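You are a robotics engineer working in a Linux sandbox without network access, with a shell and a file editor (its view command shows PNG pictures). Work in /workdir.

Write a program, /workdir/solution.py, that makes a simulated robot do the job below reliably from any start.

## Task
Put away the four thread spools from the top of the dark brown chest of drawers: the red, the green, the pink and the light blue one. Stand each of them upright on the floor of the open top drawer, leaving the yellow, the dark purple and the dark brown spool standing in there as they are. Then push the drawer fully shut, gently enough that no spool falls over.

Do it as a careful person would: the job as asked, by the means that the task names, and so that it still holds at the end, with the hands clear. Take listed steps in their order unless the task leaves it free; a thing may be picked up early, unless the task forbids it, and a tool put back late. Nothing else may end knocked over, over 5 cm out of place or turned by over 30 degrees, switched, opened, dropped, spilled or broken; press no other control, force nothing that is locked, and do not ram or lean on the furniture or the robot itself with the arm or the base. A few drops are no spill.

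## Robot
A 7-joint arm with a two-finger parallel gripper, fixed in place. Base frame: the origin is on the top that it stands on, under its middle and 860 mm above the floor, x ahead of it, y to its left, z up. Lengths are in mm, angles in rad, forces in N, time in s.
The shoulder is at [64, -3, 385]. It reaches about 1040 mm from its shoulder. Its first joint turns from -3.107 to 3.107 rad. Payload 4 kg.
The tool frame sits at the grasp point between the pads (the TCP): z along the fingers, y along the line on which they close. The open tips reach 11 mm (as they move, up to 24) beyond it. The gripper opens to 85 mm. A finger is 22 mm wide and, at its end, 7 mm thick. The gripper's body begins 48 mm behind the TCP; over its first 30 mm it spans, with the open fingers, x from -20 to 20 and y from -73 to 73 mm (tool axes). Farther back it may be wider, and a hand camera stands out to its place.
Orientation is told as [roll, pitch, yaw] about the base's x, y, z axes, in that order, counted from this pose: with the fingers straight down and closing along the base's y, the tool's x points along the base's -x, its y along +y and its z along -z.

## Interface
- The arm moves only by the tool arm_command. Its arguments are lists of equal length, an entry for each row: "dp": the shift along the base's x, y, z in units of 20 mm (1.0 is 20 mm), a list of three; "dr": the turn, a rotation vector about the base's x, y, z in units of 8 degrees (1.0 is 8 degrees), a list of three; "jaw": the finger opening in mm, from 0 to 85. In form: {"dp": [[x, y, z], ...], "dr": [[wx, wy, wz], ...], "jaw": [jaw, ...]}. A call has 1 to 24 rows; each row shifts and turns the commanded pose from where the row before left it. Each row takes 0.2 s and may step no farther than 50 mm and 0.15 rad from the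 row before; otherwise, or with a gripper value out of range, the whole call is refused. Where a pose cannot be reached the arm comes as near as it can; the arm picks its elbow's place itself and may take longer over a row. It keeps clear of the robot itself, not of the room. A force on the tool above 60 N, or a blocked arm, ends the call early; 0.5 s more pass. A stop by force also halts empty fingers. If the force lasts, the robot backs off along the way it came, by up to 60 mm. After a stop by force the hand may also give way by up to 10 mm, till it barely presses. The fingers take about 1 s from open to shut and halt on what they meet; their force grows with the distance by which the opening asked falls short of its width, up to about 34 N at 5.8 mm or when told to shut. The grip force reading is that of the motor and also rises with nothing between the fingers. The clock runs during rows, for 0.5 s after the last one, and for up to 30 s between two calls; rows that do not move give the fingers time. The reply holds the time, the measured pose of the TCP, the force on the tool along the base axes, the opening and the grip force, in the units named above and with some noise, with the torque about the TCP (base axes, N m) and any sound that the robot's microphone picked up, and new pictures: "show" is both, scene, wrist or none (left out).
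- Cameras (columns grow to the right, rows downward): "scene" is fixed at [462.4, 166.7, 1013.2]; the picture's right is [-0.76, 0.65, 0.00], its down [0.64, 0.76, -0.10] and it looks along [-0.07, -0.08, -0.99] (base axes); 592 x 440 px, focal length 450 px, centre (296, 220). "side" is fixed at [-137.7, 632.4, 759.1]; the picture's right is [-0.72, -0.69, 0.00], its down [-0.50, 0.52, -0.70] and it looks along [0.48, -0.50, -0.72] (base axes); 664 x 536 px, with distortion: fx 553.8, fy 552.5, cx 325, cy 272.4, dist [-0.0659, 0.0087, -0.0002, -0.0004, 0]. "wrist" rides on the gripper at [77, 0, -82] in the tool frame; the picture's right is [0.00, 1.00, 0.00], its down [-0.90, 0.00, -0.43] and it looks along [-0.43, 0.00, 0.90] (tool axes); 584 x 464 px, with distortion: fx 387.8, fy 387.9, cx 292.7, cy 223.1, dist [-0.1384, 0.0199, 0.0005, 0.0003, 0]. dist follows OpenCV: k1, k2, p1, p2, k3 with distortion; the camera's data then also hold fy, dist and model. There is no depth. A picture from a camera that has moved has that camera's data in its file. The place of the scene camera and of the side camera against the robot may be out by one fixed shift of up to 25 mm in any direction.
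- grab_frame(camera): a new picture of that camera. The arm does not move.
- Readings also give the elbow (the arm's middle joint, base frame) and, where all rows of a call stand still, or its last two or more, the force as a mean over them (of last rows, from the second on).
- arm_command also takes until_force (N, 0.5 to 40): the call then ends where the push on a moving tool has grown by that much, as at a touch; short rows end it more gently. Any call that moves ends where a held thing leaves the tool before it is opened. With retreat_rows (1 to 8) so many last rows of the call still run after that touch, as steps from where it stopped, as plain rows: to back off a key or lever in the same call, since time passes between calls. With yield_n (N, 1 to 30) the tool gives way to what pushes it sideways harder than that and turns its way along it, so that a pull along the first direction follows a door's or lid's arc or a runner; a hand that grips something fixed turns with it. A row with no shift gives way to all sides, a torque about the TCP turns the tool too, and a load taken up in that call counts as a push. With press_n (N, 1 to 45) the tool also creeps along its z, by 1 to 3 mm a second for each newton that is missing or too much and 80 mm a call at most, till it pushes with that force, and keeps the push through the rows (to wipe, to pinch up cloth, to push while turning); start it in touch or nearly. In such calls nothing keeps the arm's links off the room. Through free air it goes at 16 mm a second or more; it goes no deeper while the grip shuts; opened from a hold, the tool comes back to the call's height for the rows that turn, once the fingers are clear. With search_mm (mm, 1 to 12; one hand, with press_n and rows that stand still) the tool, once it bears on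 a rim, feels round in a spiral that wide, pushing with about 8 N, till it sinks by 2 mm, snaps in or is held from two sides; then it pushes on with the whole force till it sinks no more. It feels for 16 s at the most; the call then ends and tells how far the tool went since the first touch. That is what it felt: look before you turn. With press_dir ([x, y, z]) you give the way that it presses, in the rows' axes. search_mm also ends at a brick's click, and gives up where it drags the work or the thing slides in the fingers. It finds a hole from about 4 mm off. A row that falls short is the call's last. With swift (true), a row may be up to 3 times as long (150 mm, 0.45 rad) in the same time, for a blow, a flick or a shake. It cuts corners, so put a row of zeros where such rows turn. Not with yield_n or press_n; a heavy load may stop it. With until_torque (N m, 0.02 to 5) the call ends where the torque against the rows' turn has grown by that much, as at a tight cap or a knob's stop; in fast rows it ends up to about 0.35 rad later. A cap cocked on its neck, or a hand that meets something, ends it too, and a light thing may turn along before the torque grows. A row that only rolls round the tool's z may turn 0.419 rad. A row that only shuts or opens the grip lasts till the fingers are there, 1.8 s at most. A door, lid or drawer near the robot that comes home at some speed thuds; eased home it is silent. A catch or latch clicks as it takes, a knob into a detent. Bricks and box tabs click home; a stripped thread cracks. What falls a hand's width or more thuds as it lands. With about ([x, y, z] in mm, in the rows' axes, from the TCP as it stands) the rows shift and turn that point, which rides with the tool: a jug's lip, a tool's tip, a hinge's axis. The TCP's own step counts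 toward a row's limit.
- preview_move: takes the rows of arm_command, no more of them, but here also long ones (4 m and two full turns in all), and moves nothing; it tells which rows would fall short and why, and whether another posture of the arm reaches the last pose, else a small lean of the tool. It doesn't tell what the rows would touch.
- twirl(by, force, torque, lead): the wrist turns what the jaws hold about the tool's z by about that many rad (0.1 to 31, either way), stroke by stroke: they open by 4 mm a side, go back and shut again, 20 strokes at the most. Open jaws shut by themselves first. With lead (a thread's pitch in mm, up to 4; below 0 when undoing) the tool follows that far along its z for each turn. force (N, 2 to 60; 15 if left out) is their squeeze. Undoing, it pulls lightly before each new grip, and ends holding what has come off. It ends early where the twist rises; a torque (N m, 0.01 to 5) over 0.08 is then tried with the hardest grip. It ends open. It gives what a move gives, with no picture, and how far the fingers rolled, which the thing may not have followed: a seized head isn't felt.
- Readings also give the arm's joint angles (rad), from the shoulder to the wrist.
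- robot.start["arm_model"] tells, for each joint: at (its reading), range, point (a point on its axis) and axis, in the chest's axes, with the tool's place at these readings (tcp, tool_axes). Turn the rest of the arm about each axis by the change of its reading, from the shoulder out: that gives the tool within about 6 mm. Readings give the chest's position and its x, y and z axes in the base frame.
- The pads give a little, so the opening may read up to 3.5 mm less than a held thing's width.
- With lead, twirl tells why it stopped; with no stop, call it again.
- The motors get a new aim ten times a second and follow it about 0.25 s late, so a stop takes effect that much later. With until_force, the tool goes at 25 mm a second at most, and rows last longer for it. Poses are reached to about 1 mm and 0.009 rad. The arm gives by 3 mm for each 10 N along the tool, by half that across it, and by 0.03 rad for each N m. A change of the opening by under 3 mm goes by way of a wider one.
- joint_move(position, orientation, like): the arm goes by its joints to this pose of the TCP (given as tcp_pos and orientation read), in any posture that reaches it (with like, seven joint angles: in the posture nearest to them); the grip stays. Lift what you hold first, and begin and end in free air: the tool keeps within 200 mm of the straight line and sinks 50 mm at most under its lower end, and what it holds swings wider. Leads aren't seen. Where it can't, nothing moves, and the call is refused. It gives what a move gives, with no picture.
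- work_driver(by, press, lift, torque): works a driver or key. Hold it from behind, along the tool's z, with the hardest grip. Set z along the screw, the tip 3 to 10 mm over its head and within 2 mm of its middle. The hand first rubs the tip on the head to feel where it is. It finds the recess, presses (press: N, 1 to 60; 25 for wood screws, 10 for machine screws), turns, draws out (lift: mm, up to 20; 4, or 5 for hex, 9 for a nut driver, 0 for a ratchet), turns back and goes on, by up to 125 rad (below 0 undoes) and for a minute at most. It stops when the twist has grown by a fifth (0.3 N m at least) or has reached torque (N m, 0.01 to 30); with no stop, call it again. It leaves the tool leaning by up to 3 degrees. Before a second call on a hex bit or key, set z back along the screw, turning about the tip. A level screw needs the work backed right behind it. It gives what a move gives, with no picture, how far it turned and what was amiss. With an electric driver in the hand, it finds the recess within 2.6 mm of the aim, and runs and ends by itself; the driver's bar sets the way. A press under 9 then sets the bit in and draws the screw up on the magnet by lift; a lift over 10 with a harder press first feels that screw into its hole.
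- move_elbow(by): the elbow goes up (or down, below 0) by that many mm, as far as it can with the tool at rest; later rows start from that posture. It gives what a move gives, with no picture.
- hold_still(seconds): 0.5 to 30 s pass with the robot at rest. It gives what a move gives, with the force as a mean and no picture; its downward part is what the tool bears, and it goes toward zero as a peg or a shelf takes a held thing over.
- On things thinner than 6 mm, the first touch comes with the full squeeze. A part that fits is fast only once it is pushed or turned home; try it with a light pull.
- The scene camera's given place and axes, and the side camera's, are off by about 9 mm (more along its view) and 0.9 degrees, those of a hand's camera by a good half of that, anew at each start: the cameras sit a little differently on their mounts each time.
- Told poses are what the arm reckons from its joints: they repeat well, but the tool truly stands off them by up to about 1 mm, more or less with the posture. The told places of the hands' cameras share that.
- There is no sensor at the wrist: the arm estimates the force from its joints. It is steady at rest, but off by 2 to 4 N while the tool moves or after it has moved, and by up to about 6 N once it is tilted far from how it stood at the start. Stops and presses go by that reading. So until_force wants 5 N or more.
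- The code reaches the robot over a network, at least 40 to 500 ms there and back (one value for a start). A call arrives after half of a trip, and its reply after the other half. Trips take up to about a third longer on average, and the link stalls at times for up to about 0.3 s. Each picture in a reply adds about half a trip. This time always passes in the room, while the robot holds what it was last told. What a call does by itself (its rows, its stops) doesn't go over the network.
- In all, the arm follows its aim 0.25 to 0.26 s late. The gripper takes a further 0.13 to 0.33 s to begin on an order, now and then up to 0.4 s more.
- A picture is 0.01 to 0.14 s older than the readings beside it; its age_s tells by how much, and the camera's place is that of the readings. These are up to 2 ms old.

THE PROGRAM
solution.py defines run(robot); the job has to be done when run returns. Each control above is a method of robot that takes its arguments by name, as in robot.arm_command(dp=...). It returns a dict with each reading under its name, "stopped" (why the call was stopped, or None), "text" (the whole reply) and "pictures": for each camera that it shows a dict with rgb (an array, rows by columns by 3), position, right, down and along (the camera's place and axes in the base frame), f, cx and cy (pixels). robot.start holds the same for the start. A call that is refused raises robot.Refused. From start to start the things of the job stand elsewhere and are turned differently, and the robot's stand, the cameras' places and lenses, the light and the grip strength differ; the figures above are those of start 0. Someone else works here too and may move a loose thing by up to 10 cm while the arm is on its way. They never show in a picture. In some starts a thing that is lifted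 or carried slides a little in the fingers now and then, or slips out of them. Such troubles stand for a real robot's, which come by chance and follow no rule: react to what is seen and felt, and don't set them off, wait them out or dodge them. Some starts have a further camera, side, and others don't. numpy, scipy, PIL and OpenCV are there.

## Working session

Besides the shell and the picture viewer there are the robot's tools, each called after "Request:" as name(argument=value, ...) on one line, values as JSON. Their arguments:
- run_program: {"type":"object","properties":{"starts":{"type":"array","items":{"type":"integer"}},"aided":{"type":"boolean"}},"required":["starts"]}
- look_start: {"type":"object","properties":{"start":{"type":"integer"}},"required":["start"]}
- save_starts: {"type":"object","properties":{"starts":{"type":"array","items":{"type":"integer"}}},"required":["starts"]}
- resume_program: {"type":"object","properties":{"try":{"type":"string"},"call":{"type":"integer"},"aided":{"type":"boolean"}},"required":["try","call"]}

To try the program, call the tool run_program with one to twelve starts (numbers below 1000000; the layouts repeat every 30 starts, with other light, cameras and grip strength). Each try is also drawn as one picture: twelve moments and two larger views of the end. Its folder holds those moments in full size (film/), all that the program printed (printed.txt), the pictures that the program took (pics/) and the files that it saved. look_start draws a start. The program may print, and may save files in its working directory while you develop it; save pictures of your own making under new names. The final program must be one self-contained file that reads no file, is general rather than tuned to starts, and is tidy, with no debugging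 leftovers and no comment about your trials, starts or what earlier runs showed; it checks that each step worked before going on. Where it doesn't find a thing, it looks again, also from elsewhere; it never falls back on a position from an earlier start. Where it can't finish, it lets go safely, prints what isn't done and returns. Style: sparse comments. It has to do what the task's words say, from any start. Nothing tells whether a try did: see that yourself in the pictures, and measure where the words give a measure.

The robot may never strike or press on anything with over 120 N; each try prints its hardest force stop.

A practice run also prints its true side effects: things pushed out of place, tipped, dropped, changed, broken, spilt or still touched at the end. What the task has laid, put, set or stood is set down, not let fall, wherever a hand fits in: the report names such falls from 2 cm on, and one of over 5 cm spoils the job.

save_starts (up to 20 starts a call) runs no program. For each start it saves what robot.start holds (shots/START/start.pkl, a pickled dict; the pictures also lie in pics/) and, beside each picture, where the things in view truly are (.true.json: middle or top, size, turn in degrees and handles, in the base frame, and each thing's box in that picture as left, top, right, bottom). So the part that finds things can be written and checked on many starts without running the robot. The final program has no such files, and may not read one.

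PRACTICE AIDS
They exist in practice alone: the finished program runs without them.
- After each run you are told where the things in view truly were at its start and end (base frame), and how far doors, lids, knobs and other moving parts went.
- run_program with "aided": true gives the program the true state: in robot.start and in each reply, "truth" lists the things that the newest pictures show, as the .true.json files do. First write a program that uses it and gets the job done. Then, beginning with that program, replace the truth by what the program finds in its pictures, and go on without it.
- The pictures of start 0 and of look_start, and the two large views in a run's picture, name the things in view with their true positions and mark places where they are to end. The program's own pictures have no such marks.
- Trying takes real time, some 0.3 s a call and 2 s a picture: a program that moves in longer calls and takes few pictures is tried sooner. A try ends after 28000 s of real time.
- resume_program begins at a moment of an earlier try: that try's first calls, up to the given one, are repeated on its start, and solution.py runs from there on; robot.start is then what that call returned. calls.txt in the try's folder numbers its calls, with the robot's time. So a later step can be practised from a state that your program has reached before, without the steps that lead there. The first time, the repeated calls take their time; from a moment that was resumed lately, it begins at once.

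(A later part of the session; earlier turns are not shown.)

```bash
cd /workdir; cat > summ.py <<'E'
import pickle, json, numpy as np, glob, sys
for s in range(40):
    d=pickle.load(open(f'shots/{s}/start.pkl','rb'))
    t=json.load(open(f'shots/{s}/pics/000_scene.true.json'))['things']
    print(s,'tcp',d['tcp_pos'],d['orientation'],list(d['pictures']), 'chest',d['chest position'], 'q',d['joint angles'])
    print('   scene',d['pictures']['scene']['position'],d['pictures']['scene']['along'], d['pictures']['scene']['rgb'].shape, d['pictures']['scene']['f'], 'dist' in d['pictures']['scene'])
    for x in t:
        if x['name']=='thread spool': print('      sp',x['centre'],x['size'], 'box' in x)
        else: print('     ',{k:v for k,v in x.items() if k not in('box','moves')})
E
python3 summ.py | head -330
```

```text
0 tcp [329.9, 431.5, 291.2] [0.0, 0.0, 0.0] ['scene', 'wrist', 'side'] chest [0.1, -0.0, 384.8] q [0.909, 0.579, -0.164, 1.452, 0.099, 1.119, 2.051]
   scene [ 462.4  166.7 1013.2] [-0.0667 -0.0787 -0.9947] (440, 592, 3) 450.2 False
      sp [415.0, 99.0, 23.0] [28.0, 28.0, 45.0] True
      {'name': 'top chest drawer inside', 'top': [350.0, 193.0, -217.0], 'size': [837.0, 354.0], 'yaw': 180.0}
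      sp [685.0, 82.0, 23.0] [28.0, 28.0, 45.0] True
      sp [506.0, 15.0, 23.0] [28.0, 28.0, 45.0] True
      sp [391.0, -15.0, 23.0] [28.0, 28.0, 45.0] True
      {'name': 'top chest drawer', 'centre': [350.0, 256.0, -169.0], 'handles': [[590.0, 424.0, -137.0], [110.0, 424.0, -137.0]], 'axis': [0.0, 1.0, 0.0], 'now': 300.0, 'shut_open': [0.0, 343.0]}
1 tcp [522.8, -147.1, 274.0] [0.0, 0.0, 0.0] ['scene', 'wrist', 'side'] chest [-0.1, -0.1, 384.9] q [0.148, 0.616, 0.738, 1.592, -0.45, 1.11, -2.44]
   scene [678.1 275.5 979.5] [-0.1717 -0.2841 -0.9433] (440, 592, 3) 382.5 False
      sp [390.0, -41.0, 23.0] [28.0, 28.0, 45.0] True
      {'name': 'top chest drawer inside', 'top': [350.0, 193.0, -217.0], 'size': [837.0, 354.0], 'yaw': 180.0}
      sp [747.0, 37.0, 23.0] [28.0, 28.0, 45.0] True
      sp [801.0, -98.0, 23.0] [28.0, 28.0, 45.0] True
      sp [326.0, -128.0, 23.0] [28.0, 28.0, 45.0] True
      {'name': 'top chest drawer', 'centre': [350.0, 256.0, -169.0], 'handles': [[590.0, 424.0, -137.0], [110.0, 424.0, -137.0]], 'axis': [0.0, 1.0, 0.0], 'now': 300.0, 'shut_open': [0.0, 343.0]}
      {'name': 'kettle lid', 'centre': [614.0, -121.0, 215.0], 'handles': [[631.0, -120.0, 238.0]], 'axis': [0.0, -1.0, 0.0], 'pivot': [556.0, -120.0, 215.0], 'now': -0.0, 'shut_open': [0.0, 82.0]}
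      {'name': 'kettle', 'centre': [586.0, -120.0, 114.0], 'size': [219.0, 156.0, 196.0], 'yaw': 180.0, 'tilt': 0, 'foot_top_z': [16.0, 212.0], 'handles': [[493.0, -120.0, 129.0]]}
      {'name': 'kettle base plug', 'centre': [420.0, -338.0, 140.0], 'size': [36.0, 40.0, 43.0], 'yaw': 180.0, 'tilt': 90, 'foot_top_z': [120.0, 160.0]}
      {'name': 'kettle switch', 'centre': [562.0, -24.0, 38.0], 'handles': [[560.0, -19.0, 42.0]], 'axis': [-0.87, -0.5, 0.0], 'pivot': [582.0, -58.0, 38.0], 'now': 0.0, 'shut_open': [0.0, 14.0]}
      {'name': 'kettle base', 'centre': [618.0, -120.0, 12.0], 'size': [179.0, 179.0, 23.0], 'yaw': 180.0, 'tilt': 0, 'foot_top_z': [0.0, 23.0]}
      {'name': 'kettle base cord', 'centre': [478.0, -286.0, 23.0], 'corners': [[421.0, -327.0, 89.0], [588.0, -205.0, 8.0], [588.0, -205.0, 8.0], [412.0, -321.0, 25.0]], 'top_z': 110.0}
      {'name': 'desk lamp plug', 'centre': [270.0, -338.0, 140.0], 'size': [36.0, 40.0, 43.0], 'yaw': 180.0, 'tilt': 90, 'foot_top_z': [120.0, 160.0]}
      {'name': 'desk lamp cord', 'centre': [198.0, -226.0, 38.0], 'corners': [[270.0, -327.0, 110.0], [270.0, -327.0, 110.0], [116.0, -138.0, 7.0], [89.0, -159.0, 6.0]], 'top_z': 110.0}
2 tcp [230.7, 482.0, 273.1] [0.0, 0.0, 0.001] ['scene', 'wrist', 'side'] chest [-0.0, 0.0, 384.7] q [1.169, 0.599, -0.098, 1.475, 0.063, 1.072, 1.864]
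   scene [ 227.7  856.  1279. ] [ 0.0402 -0.4007 -0.9153] (440, 592, 3) 538.3 False
      sp [341.0, 434.0, 23.0] [28.0, 28.0, 45.0] True
      {'name': 'top chest drawer inside', 'top': [111.0, 384.0, -217.0], 'size': [837.0, 354.0], 'yaw': -135.0}
      sp [319.0, 264.0, 23.0] [28.0, 28.0, 45.0] True
      sp [416.0, 431.0, 23.0] [28.0, 28.0, 45.0] True
      sp [315.0, 150.0, 23.0] [28.0, 28.0, 45.0] False
      {'name': 'top chest drawer', 'centre': [66.0, 429.0, -169.0], 'handles': [[117.0, 717.0, -137.0], [-222.0, 378.0, -137.0]], 'axis': [-0.71, 0.71, 0.0], 'now': 300.0, 'shut_open': [0.0, 343.0]}
      {'name': 'kettle switch', 'centre': [414.0, 381.0, 38.0], 'handles': [[409.0, 383.0, 42.0]], 'axis': [-0.26, -0.97, 0.0], 'pivot': [452.0, 371.0, 38.0], 'now': 0.0, 'shut_open': [0.0, 14.0]}
      {'name': 'kettle lid', 'centre': [520.0, 349.0, 215.0], 'handles': [[531.0, 361.0, 238.0]], 'axis': [0.71, -0.71, 0.0], 'pivot': [478.0, 309.0, 215.0], 'now': -0.0, 'shut_open': [0.0, 82.0]}
      {'name': 'kettle', 'centre': [500.0, 330.0, 114.0], 'size': [219.0, 156.0, 196.0], 'yaw': -135.0, 'tilt': 0, 'foot_top_z': [16.0, 212.0], 'handles': [[433.0, 264.0, 129.0]]}
      {'name': 'kettle base', 'centre': [522.0, 352.0, 12.0], 'size': [179.0, 179.0, 23.0], 'yaw': -135.0, 'tilt': 0, 'foot_top_z': [0.0, 23.0]}
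3 tcp [539.6, -63.9, 240.0] [0.0, 0.0, 0.0] ['scene', 'wrist', 'side'] chest [0.0, 0.0, 384.9] q [0.37, 0.689, 0.826, 1.648, -0.565, 1.059, -2.515]
   scene [ 755.3  276.5 1310.4] [-0.2013 -0.1969 -0.9595] (440, 592, 3) 515.4 False
      sp [411.0, 21.0, 23.0] [28.0, 28.0, 45.0] True
      {'name': 'top chest drawer inside', 'top': [350.0, 193.0, -217.0], 'size': [837.0, 354.0], 'yaw': 180.0}
      sp [720.0, 43.0, 23.0] [28.0, 28.0, 45.0] True
      sp [771.0, -92.0, 23.0] [28.0, 28.0, 45.0] True
      sp [382.0, -105.0, 23.0] [28.0, 28.0, 45.0] True
      {'name': 'top chest drawer', 'centre': [350.0, 256.0, -169.0], 'handles': [[590.0, 424.0, -137.0], [110.0, 424.0, -137.0]], 'axis': [0.0, 1.0, 0.0], 'now': 300.0, 'shut_open': [0.0, 343.0]}
      {'name': 'kettle lid', 'centre': [614.0, -121.0, 215.0], 'handles': [[631.0, -120.0, 238.0]], 'axis': [0.0, -1.0, 0.0], 'pivot': [556.0, -120.0, 215.0], 'now': -0.0, 'shut_open': [0.0, 82.0]}
      {'name': 'kettle', 'centre': [586.0, -120.0, 114.0], 'size': [219.0, 156.0, 196.0], 'yaw': 180.0, 'tilt': 0, 'foot_top_z': [16.0, 212.0], 'handles': [[493.0, -120.0, 129.0]]}
      {'name': 'kettle switch', 'centre': [562.0, -24.0, 38.0], 'handles': [[560.0, -19.0, 42.0]], 'axis': [-0.87, -0.5, 0.0], 'pivot': [582.0, -58.0, 38.0], 'now': 0.0, 'shut_open': [0.0, 14.0]}
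      {'name': 'kettle base', 'centre': [618.0, -120.0, 12.0], 'size': [179.0, 179.0, 23.0], 'yaw': 180.0, 'tilt': 0, 'foot_top_z': [0.0, 23.0]}
      {'name': 'kettle base plug', 'centre': [420.0, -338.0, 140.0], 'size': [36.0, 40.0, 43.0], 'yaw': 180.0, 'tilt': 90, 'foot_top_z': [120.0, 160.0]}
      {'name': 'kettle base cord', 'centre': [478.0, -286.0, 23.0], 'corners': [[421.0, -327.0, 89.0], [588.0, -205.0, 8.0], [588.0, -205.0, 8.0], [412.0, -321.0, 25.0]], 'top_z': 110.0}
      {'name': 'desk lamp plug', 'centre': [270.0, -338.0, 140.0], 'size': [36.0, 40.0, 43.0], 'yaw': 180.0, 'tilt': 90, 'foot_top_z': [120.0, 160.0]}
      {'name': 'desk lamp cord', 'centre': [198.0, -226.0, 38.0], 'corners': [[270.0, -327.0, 110.0], [270.0, -327.0, 110.0], [116.0, -138.0, 7.0], [89.0, -159.0, 6.0]], 'top_z': 110.0}
4 tcp [439.7, 218.3, 238.8] [0.0, 0.0, 0.0] ['scene', 'wrist', 'side'] chest [0.1, -0.1, 384.7] q [0.272, 0.531, -0.358, 1.778, 0.232, 0.874, 2.407]
   scene [481.9 417.4 980.1] [-0.0091 -0.2509 -0.968 ] (440, 592, 3) 604.4 False
      sp [552.0, 66.0, 23.0] [28.0, 28.0, 45.0] True
      {'name': 'top chest drawer inside', 'top': [350.0, 193.0, -217.0], 'size': [837.0, 354.0], 'yaw': 180.0}
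      sp [764.0, -110.0, 23.0] [28.0, 28.0, 45.0] True
      sp [699.0, 48.0, 23.0] [28.0, 28.0, 45.0] True
      sp [498.0, 35.0, 23.0] [28.0, 28.0, 45.0] True
      {'name': 'top chest drawer', 'centre': [350.0, 256.0, -169.0], 'handles': [[590.0, 424.0, -137.0], [110.0, 424.0, -137.0]], 'axis': [0.0, 1.0, 0.0], 'now': 300.0, 'shut_open': [0.0, 343.0]}
      {'name': 'kettle switch', 'centre': [562.0, -24.0, 38.0], 'handles': [[560.0, -19.0, 42.0]], 'axis': [-0.87, -0.5, 0.0], 'pivot': [582.0, -58.0, 38.0], 'now': 0.0, 'shut_open': [0.0, 14.0]}
      {'name': 'kettle lid', 'centre': [614.0, -121.0, 215.0], 'handles': [[631.0, -120.0, 238.0]], 'axis': [0.0, -1.0, 0.0], 'pivot': [556.0, -120.0, 215.0], 'now': -0.0, 'shut_open': [0.0, 82.0]}
      {'name': 'kettle', 'centre': [586.0, -120.0, 114.0], 'size': [219.0, 156.0, 196.0], 'yaw': 180.0, 'tilt': 0, 'foot_top_z': [16.0, 212.0], 'handles': [[493.0, -120.0, 129.0]]}
      {'name': 'kettle base', 'centre': [618.0, -120.0, 12.0], 'size': [179.0, 179.0, 23.0], 'yaw': 180.0, 'tilt': 0, 'foot_top_z': [0.0, 23.0]}
5 tcp [175.3, 520.1, 261.7] [0.002, 0.0, 0.0] ['scene', 'wrist', 'side'] chest [-0.1, 0.0, 384.8] q [1.339, 0.653, -0.019, 1.41, 0.012, 1.079, 1.782]
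   scene [ 200.2  282.1 1005.4] [ 0.1415  0.1328 -0.981 ] (440, 592, 3) 417.7 False
      sp [330.0, 261.0, 23.0] [28.0, 28.0, 45.0] True
      {'name': 'top chest drawer inside', 'top': [111.0, 384.0, -217.0], 'size': [837.0, 354.0], 'yaw': -135.0}
      sp [175.0, 208.0, 23.0] [28.0, 28.0, 45.0] True
      sp [542.0, 581.0, 23.0] [28.0, 28.0, 45.0] True
      sp [234.0, 281.0, 23.0] [28.0, 28.0, 45.0] True
      {'name': 'top chest drawer', 'centre': [66.0, 429.0, -169.0], 'handles': [[117.0, 717.0, -137.0], [-222.0, 378.0, -137.0]], 'axis': [-0.71, 0.71, 0.0], 'now': 300.0, 'shut_open': [0.0, 343.0]}
      {'name': 'kettle switch', 'centre': [414.0, 381.0, 38.0], 'handles': [[409.0, 383.0, 42.0]], 'axis': [-0.26, -0.97, 0.0], 'pivot': [452.0, 371.0, 38.0], 'now': 0.0, 'shut_open': [0.0, 14.0]}
      {'name': 'kettle lid', 'centre': [520.0, 349.0, 215.0], 'handles': [[531.0, 361.0, 238.0]], 'axis': [0.71, -0.71, 0.0], 'pivot': [478.0, 309.0, 215.0], 'now': -0.0, 'shut_open': [0.0, 82.0]}
      {'name': 'kettle', 'centre': [500.0, 330.0, 114.0], 'size': [219.0, 156.0, 196.0], 'yaw': -135.0, 'tilt': 0, 'foot_top_z': [16.0, 212.0], 'handles': [[433.0, 264.0, 129.0]]}
6 tcp [535.9, -196.2, 260.9] [0.0, 0.0, 0.0] ['scene', 'wrist', 'side'] chest [-0.1, 0.1, 385.0] q [-0.035, 0.667, 0.607, 1.497, -0.405, 1.107, -2.417]
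   scene [ 242.3  334.4 1017.4] [ 0.1907 -0.3189 -0.9284] (440, 592, 3) 602.3 False
      sp [339.0, 43.0, 23.0] [28.0, 28.0, 45.0] True
      {'name': 'top chest drawer inside', 'top': [350.0, 193.0, -217.0], 'size': [837.0, 354.0], 'yaw': 180.0}
      sp [442.0, -111.0, 23.0] [28.0, 28.0, 45.0] True
      sp [461.0, 12.0, 23.0] [28.0, 28.0, 45.0] True
      sp [332.0, 91.0, 23.0] [28.0, 28.0, 45.0] True
      {'name': 'top chest drawer', 'centre': [350.0, 256.0, -169.0], 'handles': [[590.0, 424.0, -137.0], [110.0, 424.0, -137.0]], 'axis': [0.0, 1.0, 0.0], 'now': 300.0, 'shut_open': [0.0, 343.0]}
      {'name': 'kettle lid', 'centre': [614.0, -121.0, 215.0], 'handles': [[631.0, -120.0, 238.0]], 'axis': [0.0, -1.0, 0.0], 'pivot': [556.0, -120.0, 215.0], 'now': -0.0, 'shut_open': [0.0, 82.0]}
      {'name': 'kettle', 'centre': [586.0, -120.0, 114.0], 'size': [219.0, 156.0, 196.0], 'yaw': 180.0, 'tilt': 0, 'foot_top_z': [16.0, 212.0], 'handles': [[493.0, -120.0, 129.0]]}
      {'name': 'kettle base plug', 'centre': [420.0, -338.0, 140.0], 'size': [36.0, 40.0, 43.0], 'yaw': 180.0, 'tilt': 90, 'foot_top_z': [120.0, 160.0]}
      {'name': 'kettle base cord', 'centre': [478.0, -286.0, 23.0], 'corners': [[421.0, -327.0, 89.0], [588.0, -205.0, 8.0], [588.0, -205.0, 8.0], [412.0, -321.0, 25.0]], 'top_z': 110.0}
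      {'name': 'kettle base', 'centre': [618.0, -120.0, 12.0], 'size': [179.0, 179.0, 23.0], 'yaw': 180.0, 'tilt': 0, 'foot_top_z': [0.0, 23.0]}
      {'name': 'kettle switch', 'centre': [562.0, -24.0, 38.0], 'handles': [[560.0, -19.0, 42.0]], 'axis': [-0.87, -0.5, 0.0], 'pivot': [582.0, -58.0, 38.0], 'now': 0.0, 'shut_open': [0.0, 14.0]}
      {'name': 'desk lamp plug', 'centre': [270.0, -338.0, 140.0], 'size': [36.0, 40.0, 43.0], 'yaw': 180.0, 'tilt': 90, 'foot_top_z': [120.0, 160.0]}
      {'name': 'desk lamp cord', 'centre': [198.0, -226.0, 38.0], 'corners': [[270.0, -327.0, 110.0], [270.0, -327.0, 110.0], [116.0, -138.0, 7.0], [89.0, -159.0, 6.0]], 'top_z': 110.0}
7 tcp [477.6, -129.5, 331.1] [0.0, 0.0, -0.002] ['scene', 'wrist', 'side'] chest [-0.1, -0.1, 384.7] q [0.309, 0.473, 0.909, 1.667, -0.396, 1.199, -2.449]
   scene [619.8 345.1 953.5] [-0.1185 -0.2482 -0.9614] (440, 592, 3) 524.8 False
      sp [471.0, 79.0, 23.0] [28.0, 28.0, 45.0] True
      {'name': 'top chest drawer inside', 'top': [300.0, 193.0, -217.0], 'size': [837.0, 354.0], 'yaw': 180.0}
      sp [365.0, 12.0, 23.0] [28.0, 28.0, 45.0] True
      sp [678.0, 54.0, 23.0] [28.0, 28.0, 45.0] True
      sp [524.0, 94.0, 23.0] [28.0, 28.0, 45.0] True
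      {'name': 'top chest drawer', 'centre': [300.0, 256.0, -169.0], 'handles': [[540.0, 424.0, -137.0], [60.0, 424.0, -137.0]], 'axis': [0.0, 1.0, 0.0], 'now': 300.0, 'shut_open': [0.0, 343.0]}
      {'name': 'kettle lid', 'centre': [564.0, -121.0, 215.0], 'handles': [[581.0, -120.0, 238.0]], 'axis': [0.0, -1.0, 0.0], 'pivot': [506.0, -120.0, 215.0], 'now': -0.0, 'shut_open': [0.0, 82.0]}
      {'name': 'kettle', 'centre': [536.0, -120.0, 114.0], 'size': [219.0, 156.0, 196.0], 'yaw': 180.0, 'tilt': 0, 'foot_top_z': [16.0, 212.0], 'handles': [[443.0, -120.0, 129.0]]}
      {'name': 'kettle base plug', 'centre': [370.0, -338.0, 140.0], 'size': [36.0, 40.0, 43.0], 'yaw': 180.0, 'tilt': 90, 'foot_top_z': [120.0, 160.0]}
      {'name': 'kettle switch', 'centre': [512.0, -24.0, 38.0], 'handles': [[510.0, -19.0, 42.0]], 'axis': [-0.87, -0.5, 0.0], 'pivot': [532.0, -58.0, 38.0], 'now': 0.0, 'shut_open': [0.0, 14.0]}
      {'name': 'kettle base', 'centre': [568.0, -120.0, 12.0], 'size': [179.0, 179.0, 23.0], 'yaw': 180.0, 'tilt': 0, 'foot_top_z': [0.0, 23.0]}
      {'name': 'kettle base cord', 'centre': [428.0, -286.0, 23.0], 'corners': [[371.0, -327.0, 89.0], [538.0, -205.0, 8.0], [538.0, -205.0, 8.0], [362.0, -321.0, 25.0]], 'top_z': 110.0}
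      {'name': 'desk lamp plug', 'centre': [220.0, -338.0, 140.0], 'size': [36.0, 40.0, 43.0], 'yaw': 180.0, 'tilt': 90, 'foot_top_z': [120.0, 160.0]}
8 tcp [277.4, 325.7, 311.9] [-0.001, 0.002, 0.0] ['scene', 'wrist', 'side'] chest [-0.0, -0.0, 384.7] q [0.892, 0.305, -0.112, 1.82, 0.04, 1.021, 2.122]
   scene [344.6 393.8 980.2] [ 0.2195 -0.3566 -0.9081] (440, 592, 3) 516.8 False
      sp [750.0, -86.0, 23.0] [28.0, 28.0, 45.0] True
      {'name': 'top chest drawer inside', 'top': [350.0, 193.0, -217.0], 'size': [837.0, 354.0], 'yaw': 180.0}
      sp [812.0, 87.0, 23.0] [28.0, 28.0, 45.0] True
      sp [793.0, 1.0, 23.0] [28.0, 28.0, 45.0] True
      sp [630.0, 3.0, 23.0] [28.0, 28.0, 45.0] True
      {'name': 'top chest drawer', 'centre': [350.0, 256.0, -169.0], 'handles': [[590.0, 424.0, -137.0], [110.0, 424.0, -137.0]], 'axis': [0.0, 1.0, 0.0], 'now': 300.0, 'shut_open': [0.0, 343.0]}
9 tcp [-83.9, 452.0, 259.6] [0.0, 0.0, 0.0] ['scene', 'wrist', 'side'] chest [-0.1, -0.0, 384.6] q [1.728, 0.552, -0.225, 1.628, 0.141, 0.979, 1.141]
   scene [141.1 647.8 985.8] [-0.0013 -0.3002 -0.9539] (440, 592, 3) 391.4 False
      sp [296.0, 231.0, 23.0] [28.0, 28.0, 45.0] True
      {'name': 'top chest drawer inside', 'top': [111.0, 384.0, -217.0], 'size': [837.0, 354.0], 'yaw': -135.0}
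      sp [404.0, 470.0, 23.0] [28.0, 28.0, 45.0] True
      sp [362.0, 214.0, 23.0] [28.0, 28.0, 45.0] True
      sp [216.0, 236.0, 23.0] [28.0, 28.0, 45.0] True
      {'name': 'top chest drawer', 'centre': [66.0, 429.0, -169.0], 'handles': [[117.0, 717.0, -137.0], [-222.0, 378.0, -137.0]], 'axis': [-0.71, 0.71, 0.0], 'now': 300.0, 'shut_open': [0.0, 343.0]}
< truncated lines 123-218 >
....0], 'pivot': [556.0, -120.0, 215.0], 'now': -0.0, 'shut_open': [0.0, 82.0]}
      {'name': 'kettle base plug', 'centre': [420.0, -338.0, 140.0], 'size': [36.0, 40.0, 43.0], 'yaw': -180.0, 'tilt': 90, 'foot_top_z': [120.0, 160.0]}
      {'name': 'kettle', 'centre': [587.0, -120.0, 114.0], 'size': [219.0, 156.0, 196.0], 'yaw': -180.0, 'tilt': 0, 'foot_top_z': [16.0, 212.0], 'handles': [[493.0, -120.0, 129.0]]}
      {'name': 'kettle base cord', 'centre': [478.0, -286.0, 23.0], 'corners': [[421.0, -327.0, 89.0], [588.0, -205.0, 8.0], [588.0, -205.0, 8.0], [412.0, -321.0, 25.0]], 'top_z': 110.0}
      {'name': 'desk lamp plug', 'centre': [270.0, -338.0, 140.0], 'size': [36.0, 40.0, 43.0], 'yaw': -180.0, 'tilt': 90, 'foot_top_z': [120.0, 160.0]}
      {'name': 'kettle switch', 'centre': [563.0, -23.0, 38.0], 'handles': [[560.0, -19.0, 42.0]], 'axis': [-0.87, -0.5, 0.0], 'pivot': [582.0, -57.0, 38.0], 'now': 0.0, 'shut_open': [0.0, 14.0]}
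      {'name': 'kettle base', 'centre': [618.0, -120.0, 12.0], 'size': [179.0, 179.0, 23.0], 'yaw': -180.0, 'tilt': 0, 'foot_top_z': [0.0, 23.0]}
      {'name': 'desk lamp cord', 'centre': [198.0, -226.0, 38.0], 'corners': [[270.0, -327.0, 110.0], [270.0, -327.0, 110.0], [116.0, -138.0, 7.0], [89.0, -159.0, 6.0]], 'top_z': 110.0}
17 tcp [354.7, 269.3, 239.3] [0.0, -0.002, 0.0] ['scene', 'wrist', 'side'] chest [-0.2, -0.1, 384.8] q [0.609, 0.435, -0.175, 1.913, 0.101, 0.801, 2.304]
   scene [703.9 263.  986. ] [-0.1686 -0.2632 -0.9499] (440, 592, 3) 406.3 False
      sp [691.0, 53.0, 23.0] [28.0, 28.0, 45.0] True
      {'name': 'top chest drawer inside', 'top': [350.0, 193.0, -217.0], 'size': [837.0, 354.0], 'yaw': 180.0}
      sp [689.0, 1.0, 23.0] [28.0, 28.0, 45.0] True
      sp [792.0, -157.0, 23.0] [28.0, 28.0, 45.0] True
      sp [402.0, -76.0, 23.0] [28.0, 28.0, 45.0] True
      {'name': 'top chest drawer', 'centre': [350.0, 256.0, -169.0], 'handles': [[590.0, 424.0, -137.0], [110.0, 424.0, -137.0]], 'axis': [0.0, 1.0, 0.0], 'now': 300.0, 'shut_open': [0.0, 343.0]}
      {'name': 'kettle switch', 'centre': [562.0, -24.0, 38.0], 'handles': [[560.0, -19.0, 42.0]], 'axis': [-0.87, -0.5, 0.0], 'pivot': [582.0, -58.0, 38.0], 'now': 0.0, 'shut_open': [0.0, 14.0]}
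18 tcp [516.4, 232.1, 231.9] [0.0, 0.0, -0.002] ['scene', 'wrist', 'side'] chest [-0.1, 0.2, 384.7] q [0.161, 0.714, -0.522, 1.517, 0.394, 1.018, 2.354]
   scene [ 555.3  295.4 1348.1] [-0.0219 -0.2112 -0.9772] (440, 592, 3) 578.8 False
      sp [478.0, 63.0, 23.0] [28.0, 28.0, 45.0] True
      {'name': 'top chest drawer inside', 'top': [350.0, 193.0, -217.0], 'size': [837.0, 354.0], 'yaw': 180.0}
      sp [355.0, -84.0, 23.0] [28.0, 28.0, 45.0] True
      sp [811.0, -55.0, 23.0] [28.0, 28.0, 45.0] True
      sp [366.0, -171.0, 23.0] [28.0, 28.0, 45.0] True
      {'name': 'top chest drawer', 'centre': [350.0, 256.0, -169.0], 'handles': [[590.0, 424.0, -137.0], [110.0, 424.0, -137.0]], 'axis': [0.0, 1.0, 0.0], 'now': 300.0, 'shut_open': [0.0, 343.0]}
      {'name': 'kettle switch', 'centre': [562.0, -24.0, 38.0], 'handles': [[560.0, -19.0, 42.0]], 'axis': [-0.87, -0.5, 0.0], 'pivot': [582.0, -58.0, 38.0], 'now': 0.0, 'shut_open': [0.0, 14.0]}
      {'name': 'kettle lid', 'centre': [614.0, -121.0, 215.0], 'handles': [[631.0, -120.0, 238.0]], 'axis': [0.0, -1.0, 0.0], 'pivot': [556.0, -120.0, 215.0], 'now': -0.0, 'shut_open': [0.0, 82.0]}
      {'name': 'kettle', 'centre': [586.0, -120.0, 114.0], 'size': [219.0, 156.0, 196.0], 'yaw': 180.0, 'tilt': 0, 'foot_top_z': [16.0, 212.0], 'handles': [[493.0, -120.0, 129.0]]}
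      sp [560.0, 233.0, -195.0] [28.0, 28.0, 45.0] True
      {'name': 'kettle base', 'centre': [618.0, -120.0, 12.0], 'size': [179.0, 179.0, 23.0], 'yaw': 180.0, 'tilt': 0, 'foot_top_z': [0.0, 23.0]}
19 tcp [449.0, 101.6, 253.1] [0.0, -0.002, 0.0] ['scene', 'wrist', 'side'] chest [-0.0, 0.1, 384.8] q [-0.309, 0.545, -0.808, 1.871, 0.485, 0.932, 2.416]
   scene [   4.5  313.  1042.2] [ 0.3724  0.0732 -0.9252] (440, 592, 3) 541.8 False
      sp [363.0, 458.0, 23.0] [28.0, 28.0, 45.0] True
      {'name': 'top chest drawer inside', 'top': [111.0, 384.0, -217.0], 'size': [837.0, 354.0], 'yaw': -135.0}
      sp [370.0, 385.0, 23.0] [28.0, 28.0, 45.0] True
      sp [593.0, 476.0, 23.0] [28.0, 28.0, 45.0] True
      sp [165.0, 209.0, 23.0] [28.0, 28.0, 45.0] True
      {'name': 'top chest drawer', 'centre': [66.0, 429.0, -169.0], 'handles': [[117.0, 717.0, -137.0], [-222.0, 378.0, -137.0]], 'axis': [-0.71, 0.71, 0.0], 'now': 300.0, 'shut_open': [0.0, 343.0]}
      {'name': 'kettle base plug', 'centre': [536.0, 58.0, 140.0], 'size': [36.0, 40.0, 43.0], 'yaw': -135.0, 'tilt': 90, 'foot_top_z': [120.0, 160.0]}
      {'name': 'desk lamp plug', 'centre': [430.0, -48.0, 140.0], 'size': [36.0, 40.0, 43.0], 'yaw': -135.0, 'tilt': 90, 'foot_top_z': [120.0, 160.0]}
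      {'name': 'kettle base cord', 'centre': [540.0, 136.0, 23.0], 'corners': [[529.0, 66.0, 89.0], [561.0, 271.0, 8.0], [561.0, 271.0, 8.0], [519.0, 65.0, 25.0]], 'top_z': 110.0}
      {'name': 'kettle lid', 'centre': [520.0, 349.0, 215.0], 'handles': [[531.0, 361.0, 238.0]], 'axis': [0.71, -0.71, 0.0], 'pivot': [478.0, 309.0, 215.0], 'now': -0.0, 'shut_open': [0.0, 82.0]}
      {'name': 'desk lamp cord', 'centre': [300.0, -20.0, 38.0], 'corners': [[422.0, -40.0, 110.0], [422.0, -40.0, 110.0], [180.0, -16.0, 7.0], [175.0, -50.0, 6.0]], 'top_z': 110.0}
      {'name': 'kettle', 'centre': [500.0, 330.0, 114.0], 'size': [219.0, 156.0, 196.0], 'yaw': -135.0, 'tilt': 0, 'foot_top_z': [16.0, 212.0], 'handles': [[433.0, 264.0, 129.0]]}
      {'name': 'kettle switch', 'centre': [414.0, 381.0, 38.0], 'handles': [[409.0, 383.0, 42.0]], 'axis': [-0.26, -0.97, 0.0], 'pivot': [452.0, 371.0, 38.0], 'now': 0.0, 'shut_open': [0.0, 14.0]}
      {'name': 'kettle base', 'centre': [522.0, 352.0, 12.0], 'size': [179.0, 179.0, 23.0], 'yaw': -135.0, 'tilt': 0, 'foot_top_z': [0.0, 23.0]}
      {'name': 'desk lamp', 'centre': [166.0, -181.0, 228.0], 'size': [170.0, 374.0, 456.0], 'yaw': -45.0, 'tilt': 0, 'foot_top_z': [0.0, 456.0]}
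      {'name': 'desk lamp switch', 'centre': [250.0, -163.0, 22.0], 'handles': [[250.0, -163.0, 25.0]], 'axis': [0.0, 0.0, -1.0], 'now': -0.0, 'shut_open': [0.0, 2.0]}
20 tcp [441.4, 169.1, 326.3] [0.0, 0.0, -0.002] ['scene', 'wrist', 'side'] chest [-0.0, -0.3, 384.8] q [-0.11, 0.44, -0.749, 1.698, 0.325, 1.133, 2.409]
   scene [ 454.4  539.3 1300. ] [ 0.0213 -0.3109 -0.9502] (440, 592, 3) 604.4 False
      sp [407.0, 83.0, 23.0] [28.0, 28.0, 45.0] True
      {'name': 'top chest drawer inside', 'top': [300.0, 193.0, -217.0], 'size': [837.0, 354.0], 'yaw': 180.0}
      sp [732.0, -170.0, 23.0] [28.0, 28.0, 45.0] True
      sp [762.0, -64.0, 23.0] [28.0, 28.0, 45.0] True
      sp [617.0, 6.0, 23.0] [28.0, 28.0, 45.0] True
      {'name': 'top chest drawer', 'centre': [300.0, 256.0, -169.0], 'handles': [[540.0, 424.0, -137.0], [60.0, 424.0, -137.0]], 'axis': [0.0, 1.0, 0.0], 'now': 300.0, 'shut_open': [0.0, 343.0]}
      {'name': 'kettle lid', 'centre': [564.0, -121.0, 215.0], 'handles': [[581.0, -120.0, 238.0]], 'axis': [0.0, -1.0, 0.0], 'pivot': [506.0, -120.0, 215.0], 'now': -0.0, 'shut_open': [0.0, 82.0]}
      {'name': 'kettle switch', 'centre': [512.0, -24.0, 38.0], 'handles': [[510.0, -19.0, 42.0]], 'axis': [-0.87, -0.5, 0.0], 'pivot': [532.0, -58.0, 38.0], 'now': 0.0, 'shut_open': [0.0, 14.0]}
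      {'name': 'kettle', 'centre': [536.0, -120.0, 114.0], 'size': [219.0, 156.0, 196.0], 'yaw': 180.0, 'tilt': 0, 'foot_top_z': [16.0, 212.0], 'handles': [[443.0, -120.0, 129.0]]}
      {'name': 'kettle base', 'centre': [568.0, -120.0, 12.0], 'size': [179.0, 179.0, 23.0], 'yaw': 180.0, 'tilt': 0, 'foot_top_z': [0.0, 23.0]}
21 tcp [447.1, -107.8, 120.0] [0.0, 0.0, -0.002] ['scene', 'wrist', 'side'] chest [-0.1, 0.1, 384.9] q [0.047, 0.714, 0.459, 2.023, -0.6, 0.539, -2.3]
   scene [341.4 227.6 861. ] [ 0.1587 -0.1108 -0.9811] (440, 592, 3) 502.6 False
      sp [255.0, 93.0, 23.0] [28.0, 28.0, 45.0] True
      {'name': 'top chest drawer inside', 'top': [350.0, 193.0, -217.0], 'size': [837.0, 354.0], 'yaw': 180.0}
      sp [390.0, -47.0, 23.0] [28.0, 28.0, 45.0] True
      sp [770.0, -15.0, 23.0] [28.0, 28.0, 45.0] True
      sp [264.0, -90.0, 23.0] [28.0, 28.0, 45.0] True
      {'name': 'top chest drawer', 'centre': [350.0, 256.0, -169.0], 'handles': [[590.0, 424.0, -137.0], [110.0, 424.0, -137.0]], 'axis': [0.0, 1.0, 0.0], 'now': 300.0, 'shut_open': [0.0, 343.0]}
      {'name': 'kettle', 'centre': [586.0, -120.0, 114.0], 'size': [219.0, 156.0, 196.0], 'yaw': 180.0, 'tilt': 0, 'foot_top_z': [16.0, 212.0], 'handles': [[493.0, -120.0, 129.0]]}
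      {'name': 'kettle switch', 'centre': [562.0, -24.0, 38.0], 'handles': [[560.0, -19.0, 42.0]], 'axis': [-0.87, -0.5, 0.0], 'pivot': [582.0, -58.0, 38.0], 'now': 0.0, 'shut_open': [0.0, 14.0]}
      {'name': 'kettle lid', 'centre': [614.0, -121.0, 215.0], 'handles': [[631.0, -120.0, 238.0]], 'axis': [0.0, -1.0, 0.0], 'pivot': [556.0, -120.0, 215.0], 'now': -0.0, 'shut_open': [0.0, 82.0]}
      {'name': 'kettle base', 'centre': [618.0, -120.0, 12.0], 'size': [179.0, 179.0, 23.0], 'yaw': 180.0, 'tilt': 0, 'foot_top_z': [0.0, 23.0]}
      {'name': 'kettle base cord', 'centre': [478.0, -286.0, 23.0], 'corners': [[421.0, -327.0, 89.0], [588.0, -205.0, 8.0], [588.0, -205.0, 8.0], [412.0, -321.0, 25.0]], 'top_z': 110.0}
      {'name': 'kettle base plug', 'centre': [420.0, -338.0, 140.0], 'size': [36.0, 40.0, 43.0], 'yaw': 180.0, 'tilt': 90, 'foot_top_z': [120.0, 160.0]}
      {'name': 'desk lamp plug', 'centre': [270.0, -338.0, 140.0], 'size': [36.0, 40.0, 43.0], 'yaw': 180.0, 'tilt': 90, 'foot_top_z': [120.0, 160.0]}
      {'name': 'desk lamp cord', 'centre': [198.0, -226.0, 38.0], 'corners': [[270.0, -327.0, 110.0], [270.0, -327.0, 110.0], [116.0, -138.0, 7.0], [89.0, -159.0, 6.0]], 'top_z': 110.0}
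      {'name': 'desk lamp', 'centre': [-11.0, -245.0, 228.0], 'size': [170.0, 374.0, 456.0], 'yaw': -90.0, 'tilt': 0, 'foot_top_z': [0.0, 456.0]}
      sp [290.0, 163.0, -195.0] [28.0, 28.0, 45.0] True
22 tcp [263.5, 342.1, 229.1] [-0.002, 0.0, 0.002] ['scene', 'wrist', 'side'] chest [-0.1, 0.0, 384.8] q [0.93, 0.45, -0.136, 1.929, 0.084, 0.771, 2.03]
   scene [-181.8  566.   953.5] [ 0.3728 -0.2109 -0.9036] (440, 592, 3) 526.0 False
      sp [121.0, 234.0, 23.0] [28.0, 28.0, 45.0] True
      {'name': 'top chest drawer inside', 'top': [76.0, 349.0, -217.0], 'size': [837.0, 354.0], 'yaw': -135.0}
      sp [548.0, 448.0, 23.0] [28.0, 28.0, 45.0] True
      sp [458.0, 468.0, 23.0] [28.0, 28.0, 45.0] True
      sp [299.0, 241.0, 23.0] [28.0, 28.0, 45.0] True
      {'name': 'top chest drawer', 'centre': [31.0, 393.0, -169.0], 'handles': [[82.0, 682.0, -137.0], [-257.0, 342.0, -137.0]], 'axis': [-0.71, 0.71, 0.0], 'now': 300.0, 'shut_open': [0.0, 343.0]}
      {'name': 'kettle lid', 'centre': [484.0, 314.0, 215.0], 'handles': [[495.0, 326.0, 238.0]], 'axis': [0.71, -0.71, 0.0], 'pivot': [443.0, 273.0, 215.0], 'now': -0.0, 'shut_open': [0.0, 82.0]}
      {'name': 'kettle switch', 'centre': [379.0, 346.0, 38.0], 'handles': [[374.0, 347.0, 42.0]], 'axis': [-0.26, -0.97, 0.0], 'pivot': [417.0, 336.0, 38.0], 'now': 0.0, 'shut_open': [0.0, 14.0]}
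      {'name': 'kettle', 'centre': [464.0, 295.0, 114.0], 'size': [219.0, 156.0, 196.0], 'yaw': -135.0, 'tilt': 0, 'foot_top_z': [16.0, 212.0], 'handles': [[398.0, 228.0, 129.0]]}
      {'name': 'kettle base', 'centre': [486.0, 317.0, 12.0], 'size': [179.0, 179.0, 23.0], 'yaw': -135.0, 'tilt': 0, 'foot_top_z': [0.0, 23.0]}
      {'name': 'kettle base plug', 'centre': [501.0, 23.0, 140.0], 'size': [36.0, 40.0, 43.0], 'yaw': -135.0, 'tilt': 90, 'foot_top_z': [120.0, 160.0]}
      {'name': 'kettle base cord', 'centre': [505.0, 100.0, 23.0], 'corners': [[494.0, 31.0, 89.0], [525.0, 236.0, 8.0], [525.0, 236.0, 8.0], [483.0, 29.0, 25.0]], 'top_z': 110.0}
      {'name': 'desk lamp cord', 'centre': [264.0, -55.0, 38.0], 'corners': [[387.0, -76.0, 110.0], [387.0, -76.0, 110.0], [144.0, -51.0, 7.0], [140.0, -85.0, 6.0]], 'top_z': 110.0}
      {'name': 'desk lamp plug', 'centre': [395.0, -83.0, 140.0], 'size': [36.0, 40.0, 43.0], 'yaw': -135.0, 'tilt': 90, 'foot_top_z': [120.0, 160.0]}
23 tcp [449.5, -262.1, 251.3] [0.002, 0.002, -0.002] ['scene', 'wrist', 'side'] chest [-0.1, 0.3, 384.9] q [-0.374, 0.55, 0.335, 1.67, -0.211, 0.96, -2.358]
   scene [ -86.4  332.1 1299.9] [ 0.3568 -0.1693 -0.9187] (440, 592, 3) 508.8 False
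      sp [464.0, 19.0, 23.0] [28.0, 28.0, 45.0] True
      {'name': 'top chest drawer inside', 'top': [350.0, 193.0, -217.0], 'size': [837.0, 354.0], 'yaw': 180.0}
      sp [596.0, 23.0, 23.0] [28.0, 28.0, 45.0] True
      sp [783.0, 89.0, 23.0] [28.0, 28.0, 45.0] True
      sp [643.0, 97.0, 23.0] [28.0, 28.0, 45.0] True
      {'name': 'top chest drawer', 'centre': [350.0, 256.0, -169.0], 'handles': [[590.0, 424.0, -137.0], [110.0, 424.0, -137.0]], 'axis': [0.0, 1.0, 0.0], 'now': 300.0, 'shut_open': [0.0, 343.0]}
      {'name': 'kettle base plug', 'centre': [420.0, -338.0, 140.0], 'size': [36.0, 40.0, 43.0], 'yaw': -180.0, 'tilt': 90, 'foot_top_z': [120.0, 160.0]}
      {'name': 'kettle lid', 'centre': [615.0, -121.0, 215.0], 'handles': [[631.0, -120.0, 238.0]], 'axis': [0.0, -1.0, 0.0], 'pivot': [556.0, -120.0, 215.0], 'now': -0.0, 'shut_open': [0.0, 82.0]}
      {'name': 'desk lamp plug', 'centre': [270.0, -338.0, 140.0], 'size': [36.0, 40.0, 43.0], 'yaw': -180.0, 'tilt': 90, 'foot_top_z': [120.0, 160.0]}
      {'name': 'kettle base cord', 'centre': [478.0, -286.0, 23.0], 'corners': [[421.0, -327.0, 89.0], [588.0, -205.0, 8.0], [588.0, -205.0, 8.0], [412.0, -321.0, 25.0]], 'top_z': 110.0}
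      {'name': 'kettle', 'centre': [587.0, -120.0, 114.0], 'size': [219.0, 156.0, 196.0], 'yaw': -180.0, 'tilt': 0, 'foot_top_z': [16.0, 212.0], 'handles': [[493.0, -120.0, 129.0]]}
      {'name': 'kettle base', 'centre': [618.0, -120.0, 12.0], 'size': [179.0, 179.0, 23.0], 'yaw': -180.0, 'tilt': 0, 'foot_top_z': [0.0, 23.0]}
      {'name': 'desk lamp cord', 'centre': [198.0, -226.0, 38.0], 'corners': [[270.0, -327.0, 110.0], [270.0, -327.0, 110.0], [116.0, -138.0, 7.0], [89.0, -159.0, 6.0]], 'top_z': 110.0}
      {'name': 'kettle switch', 'centre': [563.0, -23.0, 38.0], 'handles': [[560.0, -19.0, 42.0]], 'axis': [-0.87, -0.5, 0.0], 'pivot': [582.0, -57.0, 38.0], 'now': 0.0, 'shut_open': [0.0, 14.0]}
      {'name': 'desk lamp', 'centre': [-11.0, -245.0, 228.0], 'size': [170.0, 374.0, 456.0], 'yaw': -90.0, 'tilt': 0, 'foot_top_z': [0.0, 456.0]}
24 tcp [527.6, 130.6, 238.4] [-0.003, 0.0, 0.0] ['scene', 'wrist', 'side'] chest [0.1, 0.0, 384.8] q [-0.175, 0.717, -0.747, 1.604, 0.548, 1.04, 2.409]
   scene [ 411.8  517.1 1318.2] [ 0.0492 -0.2808 -0.9585] (440, 592, 3) 604.4 FalseTraceback (most recent call last):
  File "/workdir/summ.py", line 9, in <module>
    else: print('     ',{k:v for k,v in x.items() if k not in('box','moves')})
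          ~~~~~^^^^^^^^^^^^^^^^^^^^^^^^^^^^^^^^^^^^^^^^^^^^^^^^^^^^^^^^^^^^^^^
BrokenPipeError: [Errno 32] Broken pipe
```

```bash
cd /workdir; cat > summ.py <<'E'
import pickle, json, numpy as np, glob, sys
for s in range(40):
    d=pickle.load(open(f'shots/{s}/start.pkl','rb'))
    t=json.load(open(f'shots/{s}/pics/000_scene.true.json'))['things']
    ins=[x for x in t if x['name']=='top chest drawer inside'][0]
    dr=[x for x in t if x['name']=='top chest drawer'][0]
    a=np.radians(ins['yaw']-180); R=np.array([[np.cos(a),-np.sin(a)],[np.sin(a),np.cos(a)]])
    c=R.T@np.array(ins['top'][:2])
    sp=[tuple((R.T@np.array(x['centre'][:2])-c+[0,193]).round().astype(int).tolist()) for x in t if x['name']=='thread spool']
    print(s,'yaw',round(np.degrees(a))%360,'c',c.round(),ins['top'][2],'now',dr['now'],'tcp',np.round(d['tcp_pos']).astype(int),sp)
E
python3 summ.py
cat > mont.py <<'E'
import sys, cv2, numpy as np
cam=sys.argv[1]; ss=list(map(int,sys.argv[3:])); out=sys.argv[2]
ims=[]
for s in ss:
    im=cv2.imread(f'shots/{s}/pics/000_{cam}.png'); im=cv2.resize(im,(500,380),interpolation=cv2.INTER_AREA)
    cv2.putText(im,str(s),(5,25),0,0.9,(0,255,255),2); ims.append(im)
while len(ims)%4: ims.append(np.zeros_like(ims[0]))
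cv2.imwrite(out,np.vstack([np.hstack(ims[i:i+4]) for i in range(0,len(ims),4)]))
E
python3 mont.py scene m1.png 1 2 3 4 5 6 7 8 9 10 11 12; python3 mont.py side m2.png 1 2 3 4 5 6 7 8 9 10 11 12;  python3 mont.py wrist m3.png 1 2 3 4 5 6 7 8 9 10 11 12
```

```text
0 yaw 0 c [350. 193.] -217.0 now 300.0 tcp [330 432 291] [(65, 99), (335, 82), (156, 15), (41, -15)]
1 yaw 0 c [350. 193.] -217.0 now 300.0 tcp [ 523 -147  274] [(40, -41), (397, 37), (451, -98), (-24, -128)]
2 yaw 45 c [350. 193.] -217.0 now 300.0 tcp [231 482 273] [(198, 66), (62, -39), (249, 11), (-21, -117)]
3 yaw 0 c [350. 193.] -217.0 now 300.0 tcp [540 -64 240] [(61, 21), (370, 43), (421, -92), (32, -105)]
4 yaw 0 c [350. 193.] -217.0 now 300.0 tcp [440 218 239] [(202, 66), (414, -110), (349, 48), (148, 35)]
5 yaw 45 c [350. 193.] -217.0 now 300.0 tcp [175 520 262] [(68, -49), (-79, 23), (444, 28), (14, 33)]
6 yaw 0 c [350. 193.] -217.0 now 300.0 tcp [ 536 -196  261] [(-11, 43), (92, -111), (111, 12), (-18, 91)]
7 yaw 0 c [300. 193.] -217.0 now 300.0 tcp [ 478 -130  331] [(171, 79), (65, 12), (378, 54), (224, 94)]
8 yaw 0 c [350. 193.] -217.0 now 300.0 tcp [277 326 312] [(400, -86), (462, 87), (443, 1), (280, 3)]
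9 yaw 45 c [350. 193.] -217.0 now 300.0 tcp [-84 452 260] [(23, -46), (268, 47), (57, -105), (-30, 14)]
10 yaw 0 c [350. 193.] -217.0 now 300.0 tcp [425 174 120] [(342, 6), (223, 79), (361, 63), (-108, -21), (-60, 163), (210, 233), (-170, 253)]
11 yaw 0 c [350. 193.] -217.0 now 300.0 tcp [542  35 309] [(33, 54), (116, 54), (429, -177), (180, 78)]
12 yaw 0 c [350. 193.] -217.0 now 300.0 tcp [ 519 -163  331] [(15, -171), (137, 93), (190, 32), (-60, -98)]
13 yaw 0 c [350. 193.] -217.0 now 300.0 tcp [552 109 236] [(7, 89), (421, -49), (407, 60), (51, -118), (210, 233)]
14 yaw 0 c [350. 193.] -217.0 now 300.0 tcp [ 495 -225  300] [(392, -29), (282, 84), (422, 34), (319, 16)]
15 yaw 0 c [300. 193.] -217.0 now 300.0 tcp [431 230 238] [(47, 32), (404, 38), (413, -68), (296, 56), (210, 233)]
16 yaw 0 c [350. 193.] -217.0 now 300.0 tcp [ 502 -210  330] [(-1, 68), (79, -52), (423, 19), (169, 17)]
17 yaw 0 c [350. 193.] -217.0 now 300.0 tcp [355 269 239] [(341, 53), (339, 1), (442, -157), (52, -76)]
18 yaw 0 c [350. 193.] -217.0 now 300.0 tcp [516 232 232] [(128, 63), (5, -84), (461, -55), (16, -171), (210, 233)]
19 yaw 45 c [350. 193.] -217.0 now 300.0 tcp [449 102 253] [(231, 67), (184, 11), (406, -83), (-86, 31)]
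20 yaw 0 c [300. 193.] -217.0 now 300.0 tcp [441 169 326] [(107, 83), (432, -170), (462, -64), (317, 6)]
21 yaw 0 c [350. 193.] -217.0 now 300.0 tcp [ 447 -108  120] [(-95, 93), (40, -47), (420, -15), (-86, -90), (-60, 163)]
22 yaw 45 c [301. 193.] -217.0 now 300.0 tcp [264 342 229] [(-49, 80), (404, -71), (354, 7), (81, -41)]
23 yaw 0 c [350. 193.] -217.0 now 300.0 tcp [ 450 -262  251] [(114, 19), (246, 23), (433, 89), (293, 97)]
24 yaw 0 c [350. 193.] -217.0 now 300.0 tcp [528 131 238] [(46, -7), (357, 75), (415, -1), (93, 58), (210, 233)]
25 yaw 0 c [350. 193.] -217.0 now 300.0 tcp [543 -21 252] [(4, 9), (31, -89), (56, 84), (-62, 44)]
26 yaw 45 c [350. 193.] -217.0 now 300.0 tcp [173 480 231] [(51, -1), (208, 61), (378, 57), (11, 54), (210, 233)]
27 yaw 0 c [350. 193.] -217.0 now 300.0 tcp [565 138 284] [(20, -23), (411, -49), (128, 24), (-40, 47)]
28 yaw 0 c [350. 193.] -217.0 now 300.0 tcp [ 388 -246  269] [(-14, -103), (415, 88), (226, 5), (-18, -41)]
29 yaw 315 c [350. 193.] -217.0 now 300.0 tcp [ 271 -363  306] [(40, 78), (-5, -9), (427, 32), (-40, -60)]
30 yaw 0 c [350. 193.] -217.0 now 300.0 tcp [333 398 257] [(65, 99), (335, 82), (156, 15), (41, -15)]
31 yaw 0 c [350. 193.] -217.0 now 300.0 tcp [ 486 -244  322] [(40, -41), (397, 37), (451, -98), (-24, -128)]
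32 yaw 45 c [350. 193.] -217.0 now 300.0 tcp [518 164 329] [(198, 66), (62, -39), (249, 11), (-21, -117)]
33 yaw 0 c [350. 193.] -217.0 now 300.0 tcp [422 342 298] [(61, 21), (370, 43), (421, -92), (32, -105)]
34 yaw 0 c [350. 193.] -217.0 now 300.0 tcp [420 141 267] [(202, 66), (414, -110), (349, 48), (148, 35)]
35 yaw 45 c [350. 193.] -217.0 now 300.0 tcp [393 179 238] [(68, -49), (-79, 23), (444, 28), (14, 33)]
36 yaw 0 c [350. 193.] -217.0 now 300.0 tcp [ 473 -259  331] [(-11, 43), (92, -111), (111, 12), (-18, 91)]
37 yaw 0 c [300. 193.] -217.0 now 300.0 tcp [392 196 294] [(171, 79), (65, 12), (378, 54), (224, 94)]
38 yaw 0 c [350. 193.] -217.0 now 300.0 tcp [ 513 -178  331] [(400, -86), (462, 87), (443, 1), (280, 3)]
39 yaw 45 c [350. 193.] -217.0 now 300.0 tcp [376 352 283] [(23, -46), (268, 47), (57, -105), (-30, 14)]
```

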